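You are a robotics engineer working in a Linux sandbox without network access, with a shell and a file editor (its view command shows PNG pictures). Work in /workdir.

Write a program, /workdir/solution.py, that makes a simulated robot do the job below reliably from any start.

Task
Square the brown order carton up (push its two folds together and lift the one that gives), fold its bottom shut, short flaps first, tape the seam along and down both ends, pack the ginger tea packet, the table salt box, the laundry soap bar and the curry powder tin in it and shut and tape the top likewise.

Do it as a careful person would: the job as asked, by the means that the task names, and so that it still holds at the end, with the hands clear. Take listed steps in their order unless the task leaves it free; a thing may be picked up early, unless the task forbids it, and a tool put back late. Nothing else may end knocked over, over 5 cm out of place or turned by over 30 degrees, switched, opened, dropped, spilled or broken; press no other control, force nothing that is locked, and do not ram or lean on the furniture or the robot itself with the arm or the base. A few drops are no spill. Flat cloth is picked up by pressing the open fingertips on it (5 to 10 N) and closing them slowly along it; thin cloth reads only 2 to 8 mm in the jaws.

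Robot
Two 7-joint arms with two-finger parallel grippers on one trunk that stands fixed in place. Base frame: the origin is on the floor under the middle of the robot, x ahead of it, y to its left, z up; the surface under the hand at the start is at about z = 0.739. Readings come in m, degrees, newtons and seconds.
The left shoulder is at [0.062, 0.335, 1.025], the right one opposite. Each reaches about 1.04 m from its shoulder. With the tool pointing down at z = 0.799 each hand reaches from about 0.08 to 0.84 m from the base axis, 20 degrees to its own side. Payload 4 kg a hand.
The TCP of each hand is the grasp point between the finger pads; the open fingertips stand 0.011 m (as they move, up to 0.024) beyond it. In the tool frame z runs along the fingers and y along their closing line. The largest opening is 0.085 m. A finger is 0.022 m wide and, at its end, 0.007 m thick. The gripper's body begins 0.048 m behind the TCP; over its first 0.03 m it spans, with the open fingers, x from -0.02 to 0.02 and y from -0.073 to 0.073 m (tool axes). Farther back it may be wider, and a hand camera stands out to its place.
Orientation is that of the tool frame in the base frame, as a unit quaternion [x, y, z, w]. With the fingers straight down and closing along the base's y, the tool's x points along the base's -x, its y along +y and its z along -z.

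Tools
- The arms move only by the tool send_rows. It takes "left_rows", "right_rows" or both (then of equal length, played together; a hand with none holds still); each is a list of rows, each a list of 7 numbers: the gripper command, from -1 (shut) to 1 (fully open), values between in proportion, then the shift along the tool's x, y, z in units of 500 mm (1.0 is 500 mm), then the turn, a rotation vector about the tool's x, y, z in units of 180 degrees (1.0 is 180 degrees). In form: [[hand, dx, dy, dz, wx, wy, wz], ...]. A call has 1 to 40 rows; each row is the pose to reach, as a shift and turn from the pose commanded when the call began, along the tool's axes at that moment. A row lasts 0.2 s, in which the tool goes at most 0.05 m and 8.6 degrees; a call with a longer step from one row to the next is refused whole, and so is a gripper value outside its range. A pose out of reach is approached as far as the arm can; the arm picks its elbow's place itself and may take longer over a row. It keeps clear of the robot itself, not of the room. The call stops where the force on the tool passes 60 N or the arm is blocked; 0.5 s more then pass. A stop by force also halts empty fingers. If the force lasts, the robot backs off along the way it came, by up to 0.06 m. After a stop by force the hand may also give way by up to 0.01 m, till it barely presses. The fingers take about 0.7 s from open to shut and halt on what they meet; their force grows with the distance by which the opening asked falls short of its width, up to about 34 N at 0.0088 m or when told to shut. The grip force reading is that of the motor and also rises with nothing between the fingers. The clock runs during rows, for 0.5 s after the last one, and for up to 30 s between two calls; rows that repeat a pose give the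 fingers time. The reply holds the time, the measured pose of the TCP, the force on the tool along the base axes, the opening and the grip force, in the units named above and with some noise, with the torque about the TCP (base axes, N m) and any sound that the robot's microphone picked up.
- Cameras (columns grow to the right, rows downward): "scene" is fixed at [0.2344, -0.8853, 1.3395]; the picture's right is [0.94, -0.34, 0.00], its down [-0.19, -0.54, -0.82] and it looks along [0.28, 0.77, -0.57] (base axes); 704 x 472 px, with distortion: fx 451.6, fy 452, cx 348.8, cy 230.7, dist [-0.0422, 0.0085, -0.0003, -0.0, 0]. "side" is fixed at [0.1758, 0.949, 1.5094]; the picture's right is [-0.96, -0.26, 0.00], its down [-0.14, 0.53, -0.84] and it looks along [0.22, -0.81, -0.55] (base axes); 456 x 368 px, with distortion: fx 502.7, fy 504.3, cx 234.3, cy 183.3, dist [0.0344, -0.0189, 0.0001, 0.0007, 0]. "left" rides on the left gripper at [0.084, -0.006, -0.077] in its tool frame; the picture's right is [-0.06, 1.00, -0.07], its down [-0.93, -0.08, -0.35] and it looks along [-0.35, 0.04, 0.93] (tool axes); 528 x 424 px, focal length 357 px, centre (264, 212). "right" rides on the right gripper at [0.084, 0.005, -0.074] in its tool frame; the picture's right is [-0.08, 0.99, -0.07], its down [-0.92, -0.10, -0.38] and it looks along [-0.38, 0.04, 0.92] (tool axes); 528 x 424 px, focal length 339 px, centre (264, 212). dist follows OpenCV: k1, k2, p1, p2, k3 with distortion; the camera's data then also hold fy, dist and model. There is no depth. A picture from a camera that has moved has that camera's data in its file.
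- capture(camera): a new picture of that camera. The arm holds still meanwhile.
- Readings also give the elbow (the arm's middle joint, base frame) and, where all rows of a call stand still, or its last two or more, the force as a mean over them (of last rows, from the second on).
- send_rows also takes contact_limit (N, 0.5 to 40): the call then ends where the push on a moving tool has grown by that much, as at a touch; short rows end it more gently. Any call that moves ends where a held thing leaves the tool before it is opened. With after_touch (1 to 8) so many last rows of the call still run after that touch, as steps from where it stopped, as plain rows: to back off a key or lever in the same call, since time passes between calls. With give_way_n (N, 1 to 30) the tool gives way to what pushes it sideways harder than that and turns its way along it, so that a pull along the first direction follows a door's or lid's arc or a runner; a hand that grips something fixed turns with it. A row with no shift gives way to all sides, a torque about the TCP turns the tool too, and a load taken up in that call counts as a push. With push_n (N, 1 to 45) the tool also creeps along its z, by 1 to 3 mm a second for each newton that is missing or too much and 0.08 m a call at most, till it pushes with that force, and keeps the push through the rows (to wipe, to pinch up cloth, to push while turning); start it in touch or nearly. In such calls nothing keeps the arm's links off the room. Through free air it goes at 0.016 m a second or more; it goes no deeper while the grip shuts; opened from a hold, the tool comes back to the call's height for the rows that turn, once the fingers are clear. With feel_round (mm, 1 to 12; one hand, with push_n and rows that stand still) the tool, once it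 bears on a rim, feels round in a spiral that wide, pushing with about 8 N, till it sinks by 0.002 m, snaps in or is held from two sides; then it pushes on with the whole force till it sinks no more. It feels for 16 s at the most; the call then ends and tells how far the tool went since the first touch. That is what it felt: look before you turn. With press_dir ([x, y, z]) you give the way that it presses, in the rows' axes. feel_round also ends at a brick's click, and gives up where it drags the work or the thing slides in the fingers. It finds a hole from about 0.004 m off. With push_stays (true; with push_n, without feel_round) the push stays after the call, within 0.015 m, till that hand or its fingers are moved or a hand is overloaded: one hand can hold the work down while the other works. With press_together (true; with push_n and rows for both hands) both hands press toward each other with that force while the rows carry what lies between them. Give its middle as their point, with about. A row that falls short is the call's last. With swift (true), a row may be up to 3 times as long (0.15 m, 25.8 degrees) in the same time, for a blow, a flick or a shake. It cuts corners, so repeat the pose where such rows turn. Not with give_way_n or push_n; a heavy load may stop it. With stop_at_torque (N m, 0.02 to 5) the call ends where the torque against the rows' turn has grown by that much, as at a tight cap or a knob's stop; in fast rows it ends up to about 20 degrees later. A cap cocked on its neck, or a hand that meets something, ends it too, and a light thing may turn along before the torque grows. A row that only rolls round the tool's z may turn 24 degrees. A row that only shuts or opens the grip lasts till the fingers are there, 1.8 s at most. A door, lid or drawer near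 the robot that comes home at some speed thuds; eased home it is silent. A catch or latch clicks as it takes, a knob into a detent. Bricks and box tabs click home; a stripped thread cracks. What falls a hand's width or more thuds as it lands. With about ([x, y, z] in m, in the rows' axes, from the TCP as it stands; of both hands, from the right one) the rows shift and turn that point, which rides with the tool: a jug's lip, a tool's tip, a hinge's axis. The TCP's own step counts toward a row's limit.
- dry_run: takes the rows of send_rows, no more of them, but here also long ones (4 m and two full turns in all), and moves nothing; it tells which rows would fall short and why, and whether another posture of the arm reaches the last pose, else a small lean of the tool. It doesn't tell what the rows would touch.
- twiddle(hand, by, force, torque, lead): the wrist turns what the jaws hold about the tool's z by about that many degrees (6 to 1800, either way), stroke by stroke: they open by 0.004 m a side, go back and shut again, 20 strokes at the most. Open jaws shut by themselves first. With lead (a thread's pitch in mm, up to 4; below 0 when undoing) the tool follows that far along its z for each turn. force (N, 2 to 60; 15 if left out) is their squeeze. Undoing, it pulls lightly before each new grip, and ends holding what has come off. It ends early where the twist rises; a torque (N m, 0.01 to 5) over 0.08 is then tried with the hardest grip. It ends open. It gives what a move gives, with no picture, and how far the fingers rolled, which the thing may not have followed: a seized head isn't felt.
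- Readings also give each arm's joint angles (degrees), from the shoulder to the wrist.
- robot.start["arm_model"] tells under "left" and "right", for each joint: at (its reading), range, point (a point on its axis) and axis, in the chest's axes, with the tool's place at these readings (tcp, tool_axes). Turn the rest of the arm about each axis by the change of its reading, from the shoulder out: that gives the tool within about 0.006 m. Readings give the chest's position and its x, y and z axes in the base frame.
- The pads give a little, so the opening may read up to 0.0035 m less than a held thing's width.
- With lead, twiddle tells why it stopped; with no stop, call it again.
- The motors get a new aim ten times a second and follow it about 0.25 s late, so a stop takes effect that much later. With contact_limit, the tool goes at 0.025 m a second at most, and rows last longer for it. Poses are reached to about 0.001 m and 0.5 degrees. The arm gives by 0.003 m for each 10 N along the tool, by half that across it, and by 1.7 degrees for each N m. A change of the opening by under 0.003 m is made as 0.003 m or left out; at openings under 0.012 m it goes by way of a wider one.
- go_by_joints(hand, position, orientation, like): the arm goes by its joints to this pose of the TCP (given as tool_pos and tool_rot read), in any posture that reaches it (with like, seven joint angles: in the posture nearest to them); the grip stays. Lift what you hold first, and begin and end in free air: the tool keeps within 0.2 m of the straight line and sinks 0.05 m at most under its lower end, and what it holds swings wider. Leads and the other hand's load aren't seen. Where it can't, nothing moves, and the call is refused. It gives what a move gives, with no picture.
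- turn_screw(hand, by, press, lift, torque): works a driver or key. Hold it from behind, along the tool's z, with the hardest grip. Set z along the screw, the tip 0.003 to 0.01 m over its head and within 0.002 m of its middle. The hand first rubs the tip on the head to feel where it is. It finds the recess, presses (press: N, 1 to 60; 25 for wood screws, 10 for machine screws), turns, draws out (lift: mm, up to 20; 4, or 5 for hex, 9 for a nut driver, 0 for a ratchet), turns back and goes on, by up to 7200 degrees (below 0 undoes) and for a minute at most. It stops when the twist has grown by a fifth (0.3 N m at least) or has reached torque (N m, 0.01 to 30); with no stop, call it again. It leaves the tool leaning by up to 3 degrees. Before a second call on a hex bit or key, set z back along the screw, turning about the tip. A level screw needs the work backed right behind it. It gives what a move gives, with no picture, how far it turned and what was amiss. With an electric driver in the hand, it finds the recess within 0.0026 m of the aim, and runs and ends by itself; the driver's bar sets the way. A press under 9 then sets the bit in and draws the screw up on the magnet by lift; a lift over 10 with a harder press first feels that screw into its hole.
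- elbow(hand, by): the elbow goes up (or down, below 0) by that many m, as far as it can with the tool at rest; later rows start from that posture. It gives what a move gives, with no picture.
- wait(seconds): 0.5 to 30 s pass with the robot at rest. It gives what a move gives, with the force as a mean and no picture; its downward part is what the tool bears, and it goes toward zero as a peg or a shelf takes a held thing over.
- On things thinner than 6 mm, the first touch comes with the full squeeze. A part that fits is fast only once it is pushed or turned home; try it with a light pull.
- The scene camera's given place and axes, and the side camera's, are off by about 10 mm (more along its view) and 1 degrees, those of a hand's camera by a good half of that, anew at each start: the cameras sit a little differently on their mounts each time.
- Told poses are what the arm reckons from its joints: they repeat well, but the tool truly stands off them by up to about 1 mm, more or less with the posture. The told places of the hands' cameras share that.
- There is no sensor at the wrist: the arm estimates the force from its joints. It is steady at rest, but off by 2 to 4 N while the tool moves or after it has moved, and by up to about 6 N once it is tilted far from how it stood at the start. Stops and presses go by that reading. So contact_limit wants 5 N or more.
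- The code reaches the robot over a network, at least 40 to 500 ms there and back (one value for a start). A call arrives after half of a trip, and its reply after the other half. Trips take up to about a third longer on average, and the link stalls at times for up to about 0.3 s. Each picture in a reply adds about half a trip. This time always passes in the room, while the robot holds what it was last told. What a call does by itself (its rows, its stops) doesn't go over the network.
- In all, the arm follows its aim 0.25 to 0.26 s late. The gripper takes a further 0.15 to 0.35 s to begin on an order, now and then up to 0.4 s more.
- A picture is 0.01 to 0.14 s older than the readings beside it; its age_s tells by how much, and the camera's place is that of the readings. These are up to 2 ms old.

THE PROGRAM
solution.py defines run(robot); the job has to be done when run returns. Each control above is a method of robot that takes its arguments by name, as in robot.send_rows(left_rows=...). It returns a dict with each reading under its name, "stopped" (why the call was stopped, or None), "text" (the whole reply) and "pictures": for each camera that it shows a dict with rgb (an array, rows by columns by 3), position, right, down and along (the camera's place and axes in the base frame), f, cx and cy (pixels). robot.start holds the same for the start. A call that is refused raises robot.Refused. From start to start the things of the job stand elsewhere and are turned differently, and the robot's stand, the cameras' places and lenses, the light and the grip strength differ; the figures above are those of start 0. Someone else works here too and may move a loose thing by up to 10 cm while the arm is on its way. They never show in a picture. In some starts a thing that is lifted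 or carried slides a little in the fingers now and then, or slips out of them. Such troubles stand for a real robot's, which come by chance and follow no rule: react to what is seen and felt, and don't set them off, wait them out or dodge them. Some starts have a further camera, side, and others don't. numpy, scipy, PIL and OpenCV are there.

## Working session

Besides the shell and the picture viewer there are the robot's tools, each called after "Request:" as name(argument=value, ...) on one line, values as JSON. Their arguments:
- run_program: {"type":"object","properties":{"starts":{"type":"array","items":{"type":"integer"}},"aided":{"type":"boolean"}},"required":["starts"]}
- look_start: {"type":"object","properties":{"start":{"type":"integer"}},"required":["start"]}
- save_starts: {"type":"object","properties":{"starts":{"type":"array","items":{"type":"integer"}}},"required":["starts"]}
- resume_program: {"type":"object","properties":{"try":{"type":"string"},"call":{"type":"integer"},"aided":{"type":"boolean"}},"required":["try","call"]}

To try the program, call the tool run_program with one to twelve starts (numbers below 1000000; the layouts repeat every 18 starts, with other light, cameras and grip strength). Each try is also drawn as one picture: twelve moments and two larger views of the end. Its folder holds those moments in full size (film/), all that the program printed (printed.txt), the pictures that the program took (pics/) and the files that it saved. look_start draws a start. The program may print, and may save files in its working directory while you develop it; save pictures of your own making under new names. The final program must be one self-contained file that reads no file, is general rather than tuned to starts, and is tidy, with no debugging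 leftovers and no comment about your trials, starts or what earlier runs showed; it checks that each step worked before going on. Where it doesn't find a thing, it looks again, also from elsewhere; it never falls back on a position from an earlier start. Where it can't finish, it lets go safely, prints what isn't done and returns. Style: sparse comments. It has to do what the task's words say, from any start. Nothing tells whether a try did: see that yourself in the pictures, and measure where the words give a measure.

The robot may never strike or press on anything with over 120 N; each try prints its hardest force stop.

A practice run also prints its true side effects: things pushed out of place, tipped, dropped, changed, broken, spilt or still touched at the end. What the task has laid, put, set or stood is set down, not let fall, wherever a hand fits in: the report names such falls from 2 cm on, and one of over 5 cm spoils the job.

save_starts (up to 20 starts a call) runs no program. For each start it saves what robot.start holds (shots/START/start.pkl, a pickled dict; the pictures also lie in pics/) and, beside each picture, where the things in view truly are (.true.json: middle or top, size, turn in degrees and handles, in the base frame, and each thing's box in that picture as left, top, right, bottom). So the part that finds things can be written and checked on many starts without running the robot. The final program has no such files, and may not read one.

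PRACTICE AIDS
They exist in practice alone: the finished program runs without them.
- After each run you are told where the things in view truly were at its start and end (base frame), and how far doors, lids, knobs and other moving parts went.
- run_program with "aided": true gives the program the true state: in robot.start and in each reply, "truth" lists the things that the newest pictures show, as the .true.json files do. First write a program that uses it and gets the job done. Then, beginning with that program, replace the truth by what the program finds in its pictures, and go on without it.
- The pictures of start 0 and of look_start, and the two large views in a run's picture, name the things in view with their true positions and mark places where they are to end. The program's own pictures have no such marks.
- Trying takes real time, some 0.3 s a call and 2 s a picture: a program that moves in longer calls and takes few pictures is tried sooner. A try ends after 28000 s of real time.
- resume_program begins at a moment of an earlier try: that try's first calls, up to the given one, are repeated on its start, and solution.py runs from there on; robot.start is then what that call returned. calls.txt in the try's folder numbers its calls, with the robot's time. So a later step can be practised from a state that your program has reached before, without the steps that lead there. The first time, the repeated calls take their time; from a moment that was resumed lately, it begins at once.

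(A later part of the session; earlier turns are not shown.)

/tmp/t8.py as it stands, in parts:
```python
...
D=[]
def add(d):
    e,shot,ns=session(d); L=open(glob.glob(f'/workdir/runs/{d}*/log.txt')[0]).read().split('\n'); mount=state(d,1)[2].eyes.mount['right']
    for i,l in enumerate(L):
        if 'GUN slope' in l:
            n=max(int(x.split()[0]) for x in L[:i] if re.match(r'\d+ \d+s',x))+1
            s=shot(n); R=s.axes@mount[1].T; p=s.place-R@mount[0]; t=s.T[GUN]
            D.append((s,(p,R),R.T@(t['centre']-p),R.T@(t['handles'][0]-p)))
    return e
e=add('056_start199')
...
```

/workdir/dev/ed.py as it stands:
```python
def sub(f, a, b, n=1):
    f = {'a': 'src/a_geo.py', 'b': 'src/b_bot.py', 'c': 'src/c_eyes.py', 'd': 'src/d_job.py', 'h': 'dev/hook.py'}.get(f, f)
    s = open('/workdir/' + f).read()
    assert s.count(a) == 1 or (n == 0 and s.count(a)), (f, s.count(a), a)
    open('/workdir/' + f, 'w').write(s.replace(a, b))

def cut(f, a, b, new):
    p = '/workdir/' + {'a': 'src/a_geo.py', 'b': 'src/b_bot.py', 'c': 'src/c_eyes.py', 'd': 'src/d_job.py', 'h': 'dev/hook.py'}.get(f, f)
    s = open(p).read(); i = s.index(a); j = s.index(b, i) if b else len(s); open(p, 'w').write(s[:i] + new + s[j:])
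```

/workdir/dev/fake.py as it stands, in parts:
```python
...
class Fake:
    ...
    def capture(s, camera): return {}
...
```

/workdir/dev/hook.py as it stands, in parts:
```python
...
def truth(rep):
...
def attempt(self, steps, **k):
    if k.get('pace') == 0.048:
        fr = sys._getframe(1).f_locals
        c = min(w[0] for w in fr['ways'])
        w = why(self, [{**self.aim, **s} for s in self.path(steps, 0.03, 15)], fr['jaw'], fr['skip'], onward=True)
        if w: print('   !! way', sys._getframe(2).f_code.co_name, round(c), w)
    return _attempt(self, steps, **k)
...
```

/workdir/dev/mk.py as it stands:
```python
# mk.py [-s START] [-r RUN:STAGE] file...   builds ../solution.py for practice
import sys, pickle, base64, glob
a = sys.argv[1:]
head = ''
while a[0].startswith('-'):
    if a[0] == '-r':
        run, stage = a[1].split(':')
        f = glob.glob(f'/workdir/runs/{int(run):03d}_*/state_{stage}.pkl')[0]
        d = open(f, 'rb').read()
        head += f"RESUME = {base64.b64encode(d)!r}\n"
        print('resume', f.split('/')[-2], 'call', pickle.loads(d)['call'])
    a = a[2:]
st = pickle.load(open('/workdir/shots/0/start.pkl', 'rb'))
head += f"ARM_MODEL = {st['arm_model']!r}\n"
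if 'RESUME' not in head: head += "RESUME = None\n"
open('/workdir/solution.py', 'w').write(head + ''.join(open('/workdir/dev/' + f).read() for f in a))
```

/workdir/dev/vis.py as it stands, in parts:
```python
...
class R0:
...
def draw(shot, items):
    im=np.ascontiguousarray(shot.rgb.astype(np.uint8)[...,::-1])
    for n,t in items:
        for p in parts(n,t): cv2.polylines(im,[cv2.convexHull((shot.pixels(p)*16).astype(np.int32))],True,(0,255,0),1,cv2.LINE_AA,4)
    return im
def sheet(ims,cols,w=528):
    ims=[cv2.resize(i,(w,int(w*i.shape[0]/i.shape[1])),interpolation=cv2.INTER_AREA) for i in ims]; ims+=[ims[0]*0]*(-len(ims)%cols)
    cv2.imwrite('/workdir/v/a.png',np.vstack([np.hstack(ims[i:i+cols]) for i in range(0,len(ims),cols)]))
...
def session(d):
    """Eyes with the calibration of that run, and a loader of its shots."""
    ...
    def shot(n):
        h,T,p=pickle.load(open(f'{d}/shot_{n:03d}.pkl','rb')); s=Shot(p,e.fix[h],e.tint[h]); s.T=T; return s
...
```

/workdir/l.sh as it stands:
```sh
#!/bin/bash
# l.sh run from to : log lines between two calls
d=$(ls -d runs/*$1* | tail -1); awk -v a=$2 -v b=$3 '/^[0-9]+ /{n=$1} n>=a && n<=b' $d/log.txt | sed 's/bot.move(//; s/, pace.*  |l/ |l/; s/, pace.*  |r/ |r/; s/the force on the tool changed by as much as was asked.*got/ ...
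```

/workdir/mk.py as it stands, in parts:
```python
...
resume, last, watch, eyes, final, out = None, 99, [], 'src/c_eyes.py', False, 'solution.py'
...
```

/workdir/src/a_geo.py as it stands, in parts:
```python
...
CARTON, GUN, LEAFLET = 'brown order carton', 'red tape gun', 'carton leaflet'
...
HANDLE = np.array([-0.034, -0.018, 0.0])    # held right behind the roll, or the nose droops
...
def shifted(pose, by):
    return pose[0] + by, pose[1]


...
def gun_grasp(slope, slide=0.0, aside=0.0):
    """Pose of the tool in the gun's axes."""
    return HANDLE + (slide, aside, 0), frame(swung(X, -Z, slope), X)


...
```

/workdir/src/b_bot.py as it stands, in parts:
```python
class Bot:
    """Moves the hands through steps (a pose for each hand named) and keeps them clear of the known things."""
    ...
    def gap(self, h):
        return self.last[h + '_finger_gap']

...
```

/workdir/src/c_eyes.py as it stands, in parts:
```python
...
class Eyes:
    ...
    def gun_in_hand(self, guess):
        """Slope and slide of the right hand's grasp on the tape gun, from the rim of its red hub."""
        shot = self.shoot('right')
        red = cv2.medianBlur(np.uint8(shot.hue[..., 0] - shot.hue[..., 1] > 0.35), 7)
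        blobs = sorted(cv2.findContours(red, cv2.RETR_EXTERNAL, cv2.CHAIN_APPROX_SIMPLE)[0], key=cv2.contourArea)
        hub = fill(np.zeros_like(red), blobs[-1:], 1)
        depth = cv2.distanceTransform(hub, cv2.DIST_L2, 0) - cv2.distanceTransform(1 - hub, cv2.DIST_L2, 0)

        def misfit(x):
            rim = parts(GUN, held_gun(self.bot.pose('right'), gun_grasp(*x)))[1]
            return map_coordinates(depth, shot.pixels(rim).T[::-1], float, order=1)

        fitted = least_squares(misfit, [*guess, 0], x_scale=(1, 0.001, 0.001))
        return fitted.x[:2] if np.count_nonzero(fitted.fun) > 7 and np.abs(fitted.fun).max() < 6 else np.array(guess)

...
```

```bash
cd /workdir && cat > /tmp/t10.py <<'E'
exec(open('/workdir/dev/vis.py').read())
d='059_start202'; e,shot,ns=session(d); L=open(f'/workdir/runs/{d}/log.txt').read().split('\n')
n=[int(l.split()[0]) for l in L if 'seize:bot.grip' in l and 'gap22' in l][0]
ims=[]
for k in [k for k in ns if k>n][:3]:
    s=shot(k); im=cv2.convertScaleAbs(draw(s,[]),alpha=1.5)
    red=cv2.medianBlur(np.uint8(s.hue[...,0]-s.hue[...,1]>0.35),7)
    cv2.drawContours(im,cv2.findContours(red,cv2.RETR_LIST,cv2.CHAIN_APPROX_SIMPLE)[0],-1,(0,255,0),2); ims.append(im)
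sheet(ims,3,360)
E
python3 /tmp/t10.py; W=130 ./l.sh 059_start204 440 444; W=130 ./l.sh 059_start204 216 219
```

```text
441 1201s seize:take |r F[-1 0 1] gap50 g0 
442 1203s seize:bot.grip(**{h: squeeze}) |r F[-1 -1 1] gap22 g23 
444 1206s lift:self.[raised(take, z) for |r F[0 -1 0] gap0 g19 q[-9 31 22 109 -17 43 26] stopped in row 11 (right hand): the held 
Setback: the right hand lost what it held
216 539s roll_tape:go([step]) |r F[-5 -3 -1] gap23 g22 d[-2 -1 2] snap
217 542s tape:bot.attempt([{'right': shifted(bot |r F[-2 -3 -1] gap23 g23 d[0 -1 2] 
218 544s tape:bot.attempt({'left': shifted(bot.a |l F[1 0 2] gap0 g13 
219 548s put:travel |r F[0 0 0] gap0 g19 q[-21 4 6 98 -4 64 13] stopped in row 15 (right hand): the held thing left the tool thud
Setback: the right hand lost what it held
```

View /workdir/v/a.png

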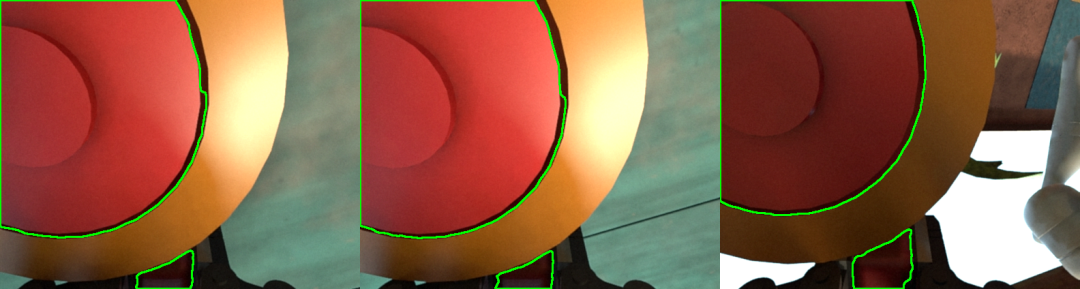

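```bash
cd /workdir && python3 - <<'E'
exec(open('/workdir/dev/ed.py').read())
sub('c',"""        red = cv2.medianBlur(np.uint8(shot.hue[..., 0] - shot.hue[..., 1] > 0.35), 7)
""","""        core = cv2.morphologyEx(shot.light + shot.hue[..., 0] / 2, cv2.MORPH_BLACKHAT, np.ones((25, 25))) > 0.3
        red = cv2.medianBlur(np.uint8((shot.hue[..., 0] - shot.hue[..., 1] > 0.35) & ~core), 9)
""")
E
cat > /tmp/t9.py <<'E'
exec(open('/tmp/t8.py').read().split("e=add(")[0])
def true_slope(c,h): return 90-math.degrees(math.atan2(c[2]-h[2],c[0]-h[0]))
for d in sys.argv[1:]:
  D.clear(); e=add(d); out=[]
  for s,pose,c,h in D[:9]:
    e.shoot=lambda h:s; e.bot.pose=lambda h:pose
    t=true_slope(c,h); ts=(-gun_grasp(t)[1]@c-HANDLE)*1000; x=e.gun_in_hand((90,0))
    out.append(f'{x[0]-t:.1f}/{x[1]*1000-ts[0]:.0f}')
  print(d,*out)
E
python3 /tmp/t9.py 058_start199 059_start200 059_start202 059_start204; grep -h -m1 'gap22' runs/059*/log.txt | cut -c50-90
cat > dev/x_p.py <<'E'

def run(robot):
    bot = Bot(robot); bot.jaw['right'] = 0
    p0 = bot.aim['right']
    for z in (10, 20, 35, 50, 70, 70, 70, 90, 120, 120, 120, 90, 120, 90, 120, 70):
        why = bot.attempt({'right': shifted(p0, Z * z / 1000)}, pace=0.015, hold=3)
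        g = truth(robot.capture(camera='right')).get(GUN)
        p, R = bot.pose('right')
        if not g: break
        c, h = R.T @ (g['centre'] - p), R.T @ (g['handles'][0] - p)
        t = 90 - math.degrees(math.atan2(c[2] - h[2], c[0] - h[0]))
        print(z, round(t), ((-gun_grasp(t)[1] @ c - HANDLE) * 1000).round(), round(bot.gap('right') * 1000, 1), (why or '')[:40], end=' | ')
        if why: break
E
./mk.py dev/x_p.py
```

```text
058_start199
059_start200
059_start202
059_start204
  0 -1] gap22 g30  
 -1  3] gap22 g29  
  0  1] gap22 g23  
```

Request:
resume_program(try="059_start204", call=443, aided=true)

```text
start 204: the program ran to its end; ended at 1236 s after 33 calls; force stops 0; side effects: order carton back top is still touched; order carton front top is still touched; picture: runs/060_start204/film.png
truly, at the start (base frame, m): brown order carton middle [0.42, -0.046, 0.745], turned -95.0 degrees; ginger tea packet middle [0.264, 0.173, 0.761], turned 92.0 degrees; brown order carton inside top [0.375, -0.042, 0.822], turned -95.0 degrees; table salt box middle [0.597, 0.105, 0.763], turned -129.0 degrees; laundry soap bar middle [0.379, 0.14, 0.76], turned -148.0 degrees; curry powder tin middle [0.613, 0.211, 0.764], turned 2.0 degrees; brown order carton back top flap middle [0.495, -0.203, 0.754], turned to 0.0 degrees (shut 90.0, open 0.0); brown order carton front top flap middle [0.508, -0.054, 0.745], turned to 0.0 degrees (shut 90.0, open 0.0); brown order carton back wall middle [0.407, -0.196, 0.754], turned to 178.0 degrees (shut 90.0, open 0.0); brown order carton left top flap middle [0.507, -0.024, 0.751], turned to 0.0 degrees (shut 90.0, open 0.0); brown order carton left wall middle [0.422, -0.016, 0.751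], turned to 2.0 degrees (shut 90.0, open 0.0); brown order carton back bottom flap middle [0.318, -0.188, 0.754], turned to 0.0 degrees (shut 90.0, open 0.0); carton leaflet middle [0.779, -0.025, 0.876], turned -87.0 degrees; brown order carton front bottom flap middle [0.331, -0.039, 0.745], turned to 0.0 degrees (shut 90.0, open 0.0); brown order carton left bottom flap middle [0.338, -0.009, 0.751], turned to 0.0 degrees (shut 90.0, open 0.0); red tape gun middle [0.477, -0.49, 0.772], turned -15.0 degrees
truly, at the end (base frame, m): brown order carton middle [0.479, -0.068, 0.796], turned 14.0 degrees; ginger tea packet middle [0.464, -0.151, 0.768], turned 104.0 degrees; brown order carton inside top [0.497, -0.143, 0.751], turned 14.0 degrees; table salt box middle [0.463, -0.153, 0.806], turned 104.0 degrees; laundry soap bar middle [0.537, -0.134, 0.767], turned 104.0 degrees; curry powder tin middle [0.537, -0.134, 0.805], turned -14.0 degrees; brown order carton left top flap middle [0.433, -0.157, 0.842], turned to 89.7 degrees (shut 90.0, open 0.0); brown order carton front top flap middle [0.488, -0.105, 0.846], turned to 90.0 degrees (shut 90.0, open 0.0); brown order carton back top flap middle [0.512, -0.179, 0.847], turned to 89.0 degrees (shut 90.0, open 0.0); red tape gun middle [0.478, -0.495, 0.772], turned -7.0 degrees; brown order carton left wall middle [0.397, -0.168, 0.795], turned to 87.7 degrees (shut 90.0, open 0.0); brown order carton right top flap middle [0.567, -0.127, 0.842], turned to 89.7 degrees (shut 90.0, open 0.0); brown order carton back wall middle [0.522, -0.216, 0.795], turned to 92.3 degrees (shut 90.0, open 0.0); brown order carton left bottom flap middle [0.433, -0.157, 0.749], turned to 89.7 degrees (shut 90.0, open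 0.0); brown order carton front bottom flap middle [0.488, -0.105, 0.745], turned to 90.0 degrees (shut 90.0, open 0.0); brown order carton back bottom flap middle [0.512, -0.179, 0.745], turned to 90.0 degrees (shut 90.0, open 0.0)
truly, parts that move: brown order carton back top flap turns from 90 (shut) to 0 (open) degrees: 0 at the start, -78.7 to 90.3 on the way, 89 at the end; brown order carton front top flap turns from 90 (shut) to 0 (open) degrees: 0 at the start, -78.6 to 90.5 on the way, 90 at the end; brown order carton back wall turns from 90 (shut) to 0 (open) degrees: 178 at the start, 47.8 to 178 on the way, 92.3 at the end; brown order carton left top flap turns from 90 (shut) to 0 (open) degrees: 0 at the start, -1.8 to 96.5 on the way, 89.7 at the end; brown order carton left wall turns from 90 (shut) to 0 (open) degrees: 2 at the start, 2 to 132.2 on the way, 87.7 at the end; brown order carton back bottom flap turns from 90 (shut) to 0 (open) degrees: 0 at the start, 0 to 90.3 on the way, 90 at the end; brown order carton front bottom flap turns from 90 (shut) to 0 (open) degrees: 0 at the start, 0 to 90.5 on the way, 90 at the end; brown order carton left bottom flap turns from 90 (shut) to 0 (open) degrees: 0 at the start, -0.2 to 94.8 on the way, 89.7 at the end
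10 87 [ 1.  0. -0.] 22.0  | 20 83 [-1.  0. -0.] 22.0  | 35 83 [-1.  0. -1.] 22.0  | 50 82 [-2.  0. -0.] 22.0  | 70 90 [ 3.  5. 71.] 0.0  | 70 90 [ 3.  5. 71.] 0.0  | 70 90 [ 3.  5. 71.] 0.0  | 90 90 [ 2.  5. 91.] 0.0  | 120 90 [  2.   5. 120.] 0.0  | 120 90 [  2.   5. 120.] 0.0  | 120 90 [  2.   5. 120.] 0.0  | 90 90 [ 2.  5. 91.] 0.0  | 120 90 [  2.   5. 121.] 0.0  | 90 90 [ 2.  5. 90.] 0.0  | 120 90 [  2.   4. 121.] 0.0  | 70 90 [ 3.  5. 71.] 0.0  |
```

```bash
cd /workdir && ls && wc -l src/*.py && cat /tmp/t8.py /tmp/t9.py 2>/dev/null
```

```text
at.sh
dev
fk.sh
keep
l.sh
mk.py
p.sh
pics
runs
sc.sh
shots
solution.py
src
start0
v
  285 src/a_geo.py
  179 src/b_bot.py
  385 src/c_eyes.py
  604 src/d_job.py
 1453 total
exec(open('/workdir/dev/vis.py').read())
D=[]
def add(d):
    e,shot,ns=session(d); L=open(glob.glob(f'/workdir/runs/{d}*/log.txt')[0]).read().split('\n'); mount=state(d,1)[2].eyes.mount['right']
    for i,l in enumerate(L):
        if 'GUN slope' in l:
            n=max(int(x.split()[0]) for x in L[:i] if re.match(r'\d+ \d+s',x))+1
            s=shot(n); R=s.axes@mount[1].T; p=s.place-R@mount[0]; t=s.T[GUN]
            D.append((s,(p,R),R.T@(t['centre']-p),R.T@(t['handles'][0]-p)))
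    return e
e=add('056_start199')
for f in sorted(glob.glob('/workdir/runs/055_start199/gun_*.pkl'))[::2]:
    p,R,c,h,pic,fix,tint=pickle.load(open(f,'rb')); G=gun_grasp(80)[1]
    D.append((Shot(pic,e.fix['right'],tint['right']),(p,R),G.T@(c-[-.044,-.018,0]),G.T@(h-[-.044,-.018,0])))
def true_slope(c,h): return 90-math.degrees(math.atan2(c[2]-h[2],c[0]-h[0]))
if __name__=='__main__' and len(sys.argv)==1:
    ims=[]
    for s,pose,c,h in D: print(round(true_slope(c,h),1),((-gun_grasp(true_slope(c,h))[1]@c-HANDLE)*1000).round(1),end='; ')
    for s,pose,c,h in (D[0],D[3],D[14]): ims.append(cv2.convertScaleAbs(draw(s,[(GUN,held_gun(pose,gun_grasp(true_slope(c,h),(-gun_grasp(true_slope(c,h))[1]@c-HANDLE)[0])))]),alpha=2))
    sheet(ims,3,400)
exec(open('/tmp/t8.py').read().split("e=add(")[0])
def true_slope(c,h): return 90-math.degrees(math.atan2(c[2]-h[2],c[0]-h[0]))
for d in sys.argv[1:]:
  D.clear(); e=add(d); out=[]
  for s,pose,c,h in D[:9]:
    e.shoot=lambda h:s; e.bot.pose=lambda h:pose
    t=true_slope(c,h); ts=(-gun_grasp(t)[1]@c-HANDLE)*1000; x=e.gun_in_hand((90,0))
    out.append(f'{x[0]-t:.1f}/{x[1]*1000-ts[0]:.0f}')
  print(d,*out)
```

```bash
cd /workdir && sed -i "s/'GUN slope' in l/'GUN slope' in l or 'GUN droop' in l/" /tmp/t8.py && ./mk.py && python3 /tmp/t9.py 058_start199 059_start200 059_start202 059_start204 2>&1 | tail; cat src/a_geo.py src/b_bot.py
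```

```text
058_start199 -6.0/3 -7.0/6 -7.0/6 -4.4/2 -5.7/5 -3.7/3
059_start200 -4.8/4 -6.0/5 -5.2/5 -4.6/4 -4.8/5 -5.4/5
059_start202 -6.4/4 -7.2/4 -7.3/4 -8.9/5 -8.6/5 -8.3/5 -8.4/5 -7.9/5 -5.8/4
059_start204 -1.4/-1 -1.7/0 -1.9/-1 11.0/4 -1.6/0 -1.9/0 -1.4/0 -1.5/0 -1.8/-0
"""Erects, tapes, packs and seals the order carton. Lengths are in metres, angles in degrees."""
import contextlib
import itertools
import math
import re

import cv2
import numpy as np
from scipy.ndimage import map_coordinates
from scipy.optimize import least_squares
from scipy.spatial.transform import Rotation

X, Y, Z = np.eye(3)
HANDS = ('left', 'right')
OPEN = 0.085
WIDE, SHUT = dict.fromkeys(HANDS, OPEN), dict.fromkeys(HANDS, 0.0)

# Carton, measured from its middle to the middle of the board.
HALF_LENGTH, HALF_WIDTH = 0.107, 0.077
SHORT_HINGE, LONG_HINGE = 0.0468, 0.0507
FLAP, SKIN, NOTCH = 0.0755, 0.002, 0.003
FLAT_MIDDLE, FLAT_TOP = 0.0065, {'left': 0.0097, 'right': 0.0132}

GOODS = {
    'ginger tea packet': (0.095, 0.050, 0.036),
    'table salt box': (0.085, 0.052, 0.040),
    'laundry soap bar': (0.100, 0.046, 0.034),
    'curry powder tin': (0.050, 0.050, 0.042),
}
TIN = 'curry powder tin'
CARTON, GUN, LEAFLET = 'brown order carton', 'red tape gun', 'carton leaflet'

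# Tape gun in its own axes: x to the nose, y to the side of the roll, z off the steel plate.
GUN_SIZE = (0.307, 0.125, 0.058)
HANDLE = np.array([-0.034, -0.018, 0.0])    # held right behind the roll, or the nose droops
GUN_GRIP = (-0.087, -0.018, 0.0), (0.132, 0.020, 0.030)
ROLL = np.array([0.036, 0.009, 0.0])
HUB, HUB_RADIUS = ROLL + Z * 0.025, 0.037
ROLLER, ROLLER_RADIUS = np.array([0.1415, -0.050, 0.0]), 0.012
GUN_SPHERES = [(0.036, 0.009, 0, 0.056), (0.13, -0.04, 0, 0.03), (0.09, -0.03, 0, 0.035), (-0.135, -0.018, 0, 0.022),
               (-0.09, -0.018, 0, 0.022)]

HANDY = np.array([0.50, -0.14])     # where both hands work best
WORK_AREA = (0.30, 0.50, 0.4)
OFF_TABLE = {'left': 0.0016, 'right': 0.006}    # of the fingertips, as they push the folds
STANCES = range(-15, 46, 10), (0, 90, -90)      # leans and rolls of a hand that presses on the flat carton
TRIES = 5
TAB = 0.043                         # tape down each end
# How far the hands aim past a surface; the give of the arms turns that into a push.
DRAG, CLAMP, HOLD_DOWN, WALL_PRESS, TOP_PRESS = 0.006, 0.005, 0.014, 0.009, 0.004
ROLLER_GIVE = 0.0065
BUMP = 10                           # newtons


class Trouble(Exception):
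    pass


def require(condition, problem):
    if not condition:
        raise Trouble(problem)


def unit(v):
    v = np.asarray(v, float)
    return v / np.linalg.norm(v)


def cos_sin(deg):
    return math.cos(math.radians(deg)), math.sin(math.radians(deg))


def swung(a, b, deg):
    c, s = cos_sin(deg)
    return a * c + b * s


def turn(axis, deg):
    return cv2.Rodrigues(unit(axis) * math.radians(deg))[0]


def heading(v):
    return math.degrees(math.atan2(v[1], v[0]))


def wrap(deg, period=360):
    return (deg + period / 2) % period - period / 2


def frame(z, x):
    z = unit(z)
    x = unit(x - z * np.dot(x, z))
    return np.column_stack([x, np.cross(z, x), z])


def angle(a, b):
    return math.degrees(math.acos(np.clip((np.trace(a.T @ b) - 1) / 2, -1, 1)))


def within(a, b, slack):
    return np.linalg.norm(a[0] - b[0]) < slack and angle(a[1], b[1]) < 400 * slack


def blend(a, b, s):
    twist = Rotation.from_matrix(a[1].T @ b[1]).as_rotvec()
    return a[0] + s * (b[0] - a[0]), a[1] @ cv2.Rodrigues(s * twist)[0]


def shifted(pose, by):
    return pose[0] + by, pose[1]


def carried(pose, about, to, R):
    return to + R @ (pose[0] - about), R @ pose[1]


def by_hand(steps):
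    steps = steps if isinstance(steps, list) else [steps]
    return {h: [step[h] for step in steps] for h in steps[0]}


def raised(step, by):
    return {h: shifted(pose, Z * by) for h, pose in step.items()}


def only(hand, steps):
    return [{hand: step[hand]} for step in steps]


def other(hand):
    return HANDS[hand == 'left']


def tip_length(gap):
    return float(np.interp(gap, [0, 0.03, 0.05, 0.07, OPEN], [0.024, 0.0232, 0.0212, 0.0168, 0.011]))


def touching(R, point, *normals, gap=0.0, finger=0):
    """Tool pose at which the fingertips (or the one on that side of the tool) touch planes through a point."""
    thick = 0.0035 if finger else gap / 2 + 0.007
    stand_off = sum(n * (abs(R[:, 0] @ n) * 0.011 + abs(R[:, 1] @ n) * thick) for n in normals)
    return point + stand_off - R @ [0, finger * (gap / 2 + thick), tip_length(gap)], R


def on_flap(R, hinge, out, fold, reach, **fingers):
    """Tool pose that holds an upright flap folded that far, away from the side `out`."""
    normal = swung(out, Z, fold)
    return touching(R, hinge + swung(Z, -out, fold) * reach + normal * SKIN, normal, **fingers)


def twists(name):
    return range(0, 360, 20 if name == TIN else 180)


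def gun_grasp(slope, slide=0.0, aside=0.0):
    """Pose of the tool in the gun's axes."""
    return HANDLE + (slide, aside, 0), frame(swung(X, -Z, slope), X)


def gun_spheres(grasp):
    return [(*(grasp[1].T @ (p - grasp[0])), radius) for *p, radius in GUN_SPHERES]


def held_gun(pose, grasp):
    R = pose[1] @ grasp[1].T
    return Box(pose[0] - R @ grasp[0], R, GUN_SIZE)


def wielded(steps, grasp, offset=0):
    """Turns steps that give the pose of the gun's roller into steps of the right hand."""
    return [{**step, 'right': carried(grasp, ROLLER, *shifted(step['right'], offset))} for step in steps]


class Box:
    def __init__(self, centre, R, size):
        self.centre, self.R, self.half = np.array(centre, float), R, np.array(size) / 2

    def but(self, **changes):
        return Box(**{'centre': self.centre, 'R': self.R, 'size': 2 * self.half, **changes})

    def spine(self):
        return self.centre + np.outer((-1, 0, 1), self.R[:, 0] * (self.half[0] - self.half[1]))

    def distance(self, points):
        q = np.abs((points - self.centre) @ self.R) - self.half
        return np.linalg.norm(np.maximum(q, 0), axis=-1) + np.minimum(q.max(-1), 0)


class Carton(Box):
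    """Axes: along the seam, across it, bottom to top. folds: of the (short, long) flaps at the bottom and the top."""

    def __init__(self, centre, R, corner=90, folds=((0, 0), (0, 0))):
        self.corner, self.folds, self.upper = corner, folds, int(R[2, 2] > 0.5)
        super().__init__(centre, R, 2 * np.abs(self.panels()).max((0, 1)) + 2 * SKIN)

    def but(self, **changes):
        return Carton(**{'centre': self.centre, 'R': self.R, 'corner': self.corner, 'folds': self.folds, **changes})

    def folded(self, *upper):
        return self.but(folds=[upper if end == self.upper else fold for end, fold in enumerate(self.folds)])

    def lean(self):
        """How far the upper long flaps are folded in."""
        return self.folds[self.upper][1]

    def top(self):
        return self.centre + Z * (LONG_HINGE + SKIN)

    def panels(self):
        length, width = X * (HALF_LENGTH - SKIN), swung(-X, Y, self.corner) * (HALF_WIDTH - SKIN)
        quads = []
        for kind, (middle, half, hinge) in enumerate([(length, width, SHORT_HINGE), (width, -length, LONG_HINGE)]):
            inward = unit(np.cross(Z, half))
            middle = middle - inward * SKIN
            spans = [(-Z * hinge, Z * hinge, half)]
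            spans += [(end * hinge, end * hinge + swung(end, inward, fold[kind]) * FLAP, half - unit(half) * NOTCH)
                      for end, fold in zip((-Z, Z), self.folds)]
            quads += [middle + [a - side, a + side, b + side, b - side] for a, b, side in spans]
        return np.concatenate([quads, np.array(quads) * [-1, -1, 1]])


class Arm:
    """Shoulder, elbow and wrist model of one arm, to tell how well it reaches a chain of poses."""
    SWIVELS = np.arange(-40, 91, 10)
    LIMITS = np.array([175, 126, 175, 145, 175, 117, 175.0])

    def __init__(self, hand, start):
        model = start['arm_model'][hand]
        points = np.array(model['point']) + start['chest position']
        self.side = 1 if hand == 'left' else -1
        self.shoulder = np.r_[points[0, :2], points[1, 2]]
        self.upper = np.linalg.norm(points[3] - points[1])
        self.fore = np.linalg.norm(points[5] - points[3])
        self.hand = np.linalg.norm(np.array(model['tcp']) - model['point'][5])

    def orientation(self, q):
        s = self.side
        return (turn(Z, -s * q[0]) @ turn(Y, q[1]) @ turn(Z, s * q[2]) @ turn(Y, q[3])
                @ turn(Z, s * q[4]) @ turn(Y, q[5]) @ turn(Z, s * q[6] + 180))

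    def postures(self, poses):
        """Joint angles, elbow places and degrees of room for each pose and each swivel of the elbow."""
        def euler(M):
            return np.degrees([np.arctan2(M[..., 1, 2], M[..., 0, 2]), np.arccos(np.clip(M[..., 2, 2], -1, 1)),
                               np.arctan2(M[..., 2, 1], -M[..., 2, 0])])

        def units(v):
            return v / np.linalg.norm(v, axis=-1, keepdims=True)

        a, b, s = self.upper, self.fore, self.side
        R = np.array([pose[1] for pose in poses])[:, None]
        wrist = np.array([pose[0] for pose in poses])[:, None] - self.hand * R[..., 2] - self.shoulder
        reach = np.linalg.norm(wrist, axis=-1, keepdims=True)
        n, span = wrist / reach, np.clip(reach, a - b + 0.002, a + b - 0.002)
        along = (a * a - b * b + span ** 2) / (2 * span)
        up = units(Z - n * n[..., 2:])
        swivel = np.radians(self.SWIVELS)[None, :, None]
        elbow = n * along + np.sqrt(a * a - along ** 2) * (np.cos(swivel) * up + np.sin(swivel) * s * np.cross(up, n))
        upper, fore = elbow / a, (n * span - elbow) / b
        axis = units(np.cross(upper, fore))
        q1, q2, q3 = euler(np.stack([np.cross(axis, upper), axis, upper], -1))
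        q5, q6, q7 = euler(np.stack([np.cross(axis, fore), axis, fore], -2) @ (R * [-1, -1, 1]))
        q4 = np.degrees(np.arccos(np.clip((upper * fore).sum(-1), -1, 1)))
        q = np.stack([-s * q1, q2, s * q3, q4, s * q5, q6, s * q7], -1)
        room = np.minimum((self.LIMITS - np.abs(q)).min(-1), (a + b - reach[..., 0]) * 500)
        forward = np.degrees(np.arccos(n[..., 2]) - np.arccos(along[..., 0] / a))
        return q, elbow + self.shoulder, np.minimum(np.minimum(room, q6 - 8), forward + 10)

    def plan(self, poses, now=None):
        """Cost, joint angles and elbow places of the chain of postures that keeps most room."""
        q, elbow, room = self.postures(poses)
        own = (np.maximum(0, 22 - room) ** 2 + 500 * np.maximum(0, 5 - room) + 0.05 * (self.SWIVELS - 4) ** 2
               + 1e5 * np.maximum(0, self.shoulder[2] + 0.02 - elbow[..., 2]) ** 2)
        cost = own[0] + (0 if now is None else 1e5 * (np.abs(q[0] - now).max(1) > 130))
        links = []
        for k in range(1, len(poses)):
            jump = np.abs(q[k][:, None] - q[k - 1][None]).max(2)
            total = cost[None] + 0.01 * jump ** 2 + 1e5 * (jump > 130)
            links.append(total.argmin(1))
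            cost = own[k] + total.min(1)
        chain = [int(cost.argmin())]
        for link in reversed(links):
            chain.insert(0, int(link[chain[0]]))
        pick = np.arange(len(poses)), chain
        return own[pick].max() + 1e5 * (cost.min() - own[pick].sum() >= 1e5), q[pick], elbow[pick]


class Bot:
    """Moves the hands through steps (a pose for each hand named) and keeps them clear of the known things."""
    # Spheres (x, y, z, radius) that cover gripper, camera and wrist in the tool's axes.
    BODY = [(0, 0.048, -0.05, 0.022), (0, -0.048, -0.05, 0.022), (0, 0.048, -0.08, 0.024), (0, -0.048, -0.08, 0.024),
            (0, 0, -0.115, 0.04), (0, 0, -0.17, 0.045), (0, 0, -0.24, 0.05), (0, 0, -0.31, 0.06),
            (0.082, 0, -0.096, 0.027), (0.06, 0, -0.164, 0.038), (-0.038, 0, -0.1, 0.022)]

    def __init__(self, robot):
        self.robot = robot
        self.last = robot.start
        self.arm = {h: Arm(h, robot.start) for h in HANDS}
        self.aim = {h: self.pose(h) for h in HANDS}
        self.jaw = {h: self.gap(h) for h in HANDS}
        self.load = {h: [] for h in HANDS}
        self.things = {'trunk': Box((-0.06, 0, 1.1), np.eye(3), (0.08, 0.08, 0.9))}
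        self.table = 0.74
        self.heard = ''

    def pose(self, h):
        return np.array(self.last[h + '_tool_pos']), Rotation.from_quat(self.last[h + '_tool_rot']).as_matrix()

    def gap(self, h):
        return self.last[h + '_finger_gap']

    def force(self, h):
        return np.array(self.last.get(h + '_mean force') or self.last[h + '_wrist_force'])

    def holds(self, h):
        return self.gap(h) > self.jaw[h] + 0.0005 and self.last[h + '_grip_force'] > 3

    def joints(self, h):
        return np.array(self.last[h + '_joint angles'])

    def spheres(self, h, poses, elbows, gap):
        own = np.array(self.BODY + [(0, s * (gap / 2 + 0.004), z, 0.011) for s in (1, -1)
                                    for z in (-0.02, tip_length(gap) - 0.011)] + self.load[h])
        hand = np.array([p + own[:, :3] @ R.T for p, R in poses])
        wrist, shoulder = hand[:, 7], self.arm[h].shoulder
        links = [wrist + s * (elbows - wrist) for s in (0.25, 0.5, 0.75, 1)]
        links += [elbows + s * (shoulder - elbows) for s in (0.25, 0.5, 0.75, 1)]
        links += [links[-1] - Z * 0.1, links[-1] - Z * 0.2]
        return np.concatenate([hand, np.stack(links, 1)], 1), np.r_[own[:, 3], [0.055] * len(links)]

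    def rate(self, steps, jaw=None, skip=(), margin=0.02, onward=False):
        """How awkward these poses are for the joints, and how near they come to things and to each other."""
        cost, bodies, gaps, tracks = 0.0, [], [], by_hand(steps)
        for h, poses in tracks.items():
            resting = all(pose is self.aim[h] for pose in poses)
            poses = poses[:1] if resting else poses
            strain, _, elbows = self.arm[h].plan(poses, self.joints(h) if onward else None)
            points, radii = self.spheres(h, poses, elbows, (jaw or {}).get(h, self.jaw[h]))
            bodies.append((points, radii))
            if not resting:
                cost += strain
                gaps += [(box.distance(points) - radii).min(1) for name, box in self.things.items() if name not in skip]
                gaps.append((points[..., 2] - radii).min(1) - self.table + margin)
        if len(bodies) == 2:
            (a, ra), (b, rb) = bodies
            gaps.append((np.linalg.norm(a[:, :, None] - b[:, None], axis=3) - ra[:, None] - rb).min((1, 2)))
        return cost + sum(500 * (np.maximum(0, 1 - gap / margin) ** 2 + np.maximum(0, gap / -0.002) ** 2).sum() for gap in gaps)

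    def best(self, motion, *options, jaw=None, skip=(CARTON,)):
        """The least awkward motion (a list of phases, each a list of steps) among all combinations of the options."""
        return min((motion(*choice) for choice in itertools.product(*options)),
                   key=lambda phases: self.rate(sum(phases, []), jaw, skip))

    def each(self, motion, *options, **rating):
        """The same for two hands that keep apart anyway, each choosing for itself."""
        left, right = (self.best(motion, [h], *options, **rating) for h in HANDS)
        return [[{**a, **b} for a, b in zip(*phase)] for phase in zip(left, right)]

    def row(self, h, p, R):
        p0, R0 = self.aim[h]
        turned = Rotation.from_matrix(R0.T @ R).as_rotvec() / math.pi
        return [float(v) for v in (np.clip(2 * self.jaw[h] / OPEN - 1, -1, 1), *(R0.T @ (p - p0) / 0.5), *turned)]

    def send(self, fine, **options):
        """Plays one row for each step. Returns why the rows ended early, or None."""
        rows = {h + '_rows': [self.row(h, *pose) for pose in poses] for h, poses in by_hand(fine).items()}
        self.last = self.robot.send_rows(**rows, **options)
        self.heard += self.last.get('heard') or ''
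        why = self.last['stopped']
        self.aim.update({h: self.pose(h) for h in HANDS} if why else fine[-1])
        for h in fine[-1]:
            if not within(self.pose(h), self.aim[h], 0.02 + 0.001 * np.linalg.norm(self.force(h))):
                why = f'the {h} hand fell short'
                self.aim.update({h: self.pose(h) for h in fine[-1]})
        for h in HANDS:
            if self.load[h] and not self.holds(h):
                self.load[h] = []
                raise Trouble(f'the {h} hand lost what it held')
        return why

    def path(self, steps, pace, deg):
        now, fine = dict(self.aim), []
        for to in steps if isinstance(steps, list) else [steps]:
            n = math.ceil(max(max(np.linalg.norm(to[h][0] - now[h][0]) / pace, angle(now[h][1], to[h][1]) / deg, 1)
                              for h in to))
            fine += [{h: blend(now[h], to[h], (i + 1) / n) for h in to} for i in range(n)]
            now = to
        return fine

    def attempt(self, steps, pace=0.03, deg=8.0, hold=0, jaw=None, **options):
        """Returns why the hands did not get through the steps, or None."""
        fine, before = self.path(steps, pace, deg), dict(self.aim)
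        fine += fine[-1:] * hold
        self.jaw.update({h: jaw[h] for h in fine[0] if h in (jaw or {}) and not self.load[h]})
        while fine:
            why = self.send(fine[:40], **options)
            parted = re.search(r'row (\d+) \(\w+ hand\): the held thing left', why or '')
            if parted:
                # Empty fingers that come off the card count as having lost it.
                fine = self.path([{**before, **step} for step in fine[int(parted[1]) - 1:]], pace, deg)
            elif why:
                return why
            else:
                fine = fine[40:]
        return None

    def move(self, steps, **how):
        why = self.attempt(steps, **how)
        if why:
            raise Trouble(why)

    def insist(self, h, step):
        """Moves on past the step by as much as the arm gives under its load."""
        self.move({h: shifted(step[h], self.aim[h][0] - self.pose(h)[0])}, hold=3)

    def grip(self, **jaws):
        self.attempt({h: self.aim[h] for h in jaws}, hold=1, jaw=jaws)

    def route(self, h, poses, height, inward):
        """Waypoints to the first of these poses, turning the tool the way round that its joints allow."""
        arm, home = self.arm[h], np.array([0.42, self.arm[h].side * 0.3, 0])
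        ends = []
        for p, R in (self.aim[h], poses[0]):
            via = p + inward * (home - p)
            ends.append((np.r_[via[:2], max(p[2], height)], R))
        q0 = arm.plan([self.aim[h], ends[0]], self.joints(h))[1][-1]
        q1 = arm.plan([ends[1]] + poses)[1][0]
        n = math.ceil(np.abs(q1 - q0).max() / 30 + 1e-6)
        middle = [(ends[0][0] + s * (ends[1][0] - ends[0][0]), arm.orientation(q0 + s * (q1 - q0)))
                  for s in np.arange(1, n) / n]
        return [ends[0]] + middle + [ends[1], poses[0]]

    def travel(self, steps, jaw=None, skip=()):
        """Takes the hands through free air to the first step, in postures that suit the later ones."""
        todo = by_hand(steps)
        while todo:
            ways = []
            for (h, poses), rise, inward in itertools.product(todo.items(), (0, 0.06, 0.12, 0.2, 0.3, 0.4), (0, 0.35, 0.8)):
                low = min(self.aim[h][0][2], poses[0][0][2])
                way = [{h: pose} for pose in self.route(h, poses, low + rise, inward)]
                fine = [{**self.aim, **step} for step in self.path(way, 0.03, 15)]
                ways.append((self.rate(fine, jaw, skip, 0.03, onward=True) + 8 * len(fine), h, way))
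            _, h, way = min(ways, key=lambda w: w[0])
            poses = todo.pop(h)
            if self.attempt(way, pace=0.048, deg=8.4, jaw=jaw) or self.joints(h)[5] < 0:
                self.untwist(h, poses)
            self.settle(h, poses[0])

    def settle(self, h, goal):
        """After a stop, or with a load, the hand stands a little off its aim."""
        if not within(self.pose(h), goal, 0.0015):
            self.aim[h] = self.pose(h)
            self.move({h: goal})

    def untwist(self, h, poses):
        p, R = poses[0]
        try:
            self.last = self.robot.go_by_joints(hand=h, position=(p + Z * 0.05).tolist(),
                                                orientation=Rotation.from_matrix(R).as_quat().tolist(),
                                                like=self.arm[h].plan(poses)[1][0].tolist())
        except self.robot.Refused as refusal:
            raise Trouble(f'the {h} hand cannot get there: {refusal}') from None
        self.aim[h] = self.pose(h)
        self.move({h: poses[0]})
```

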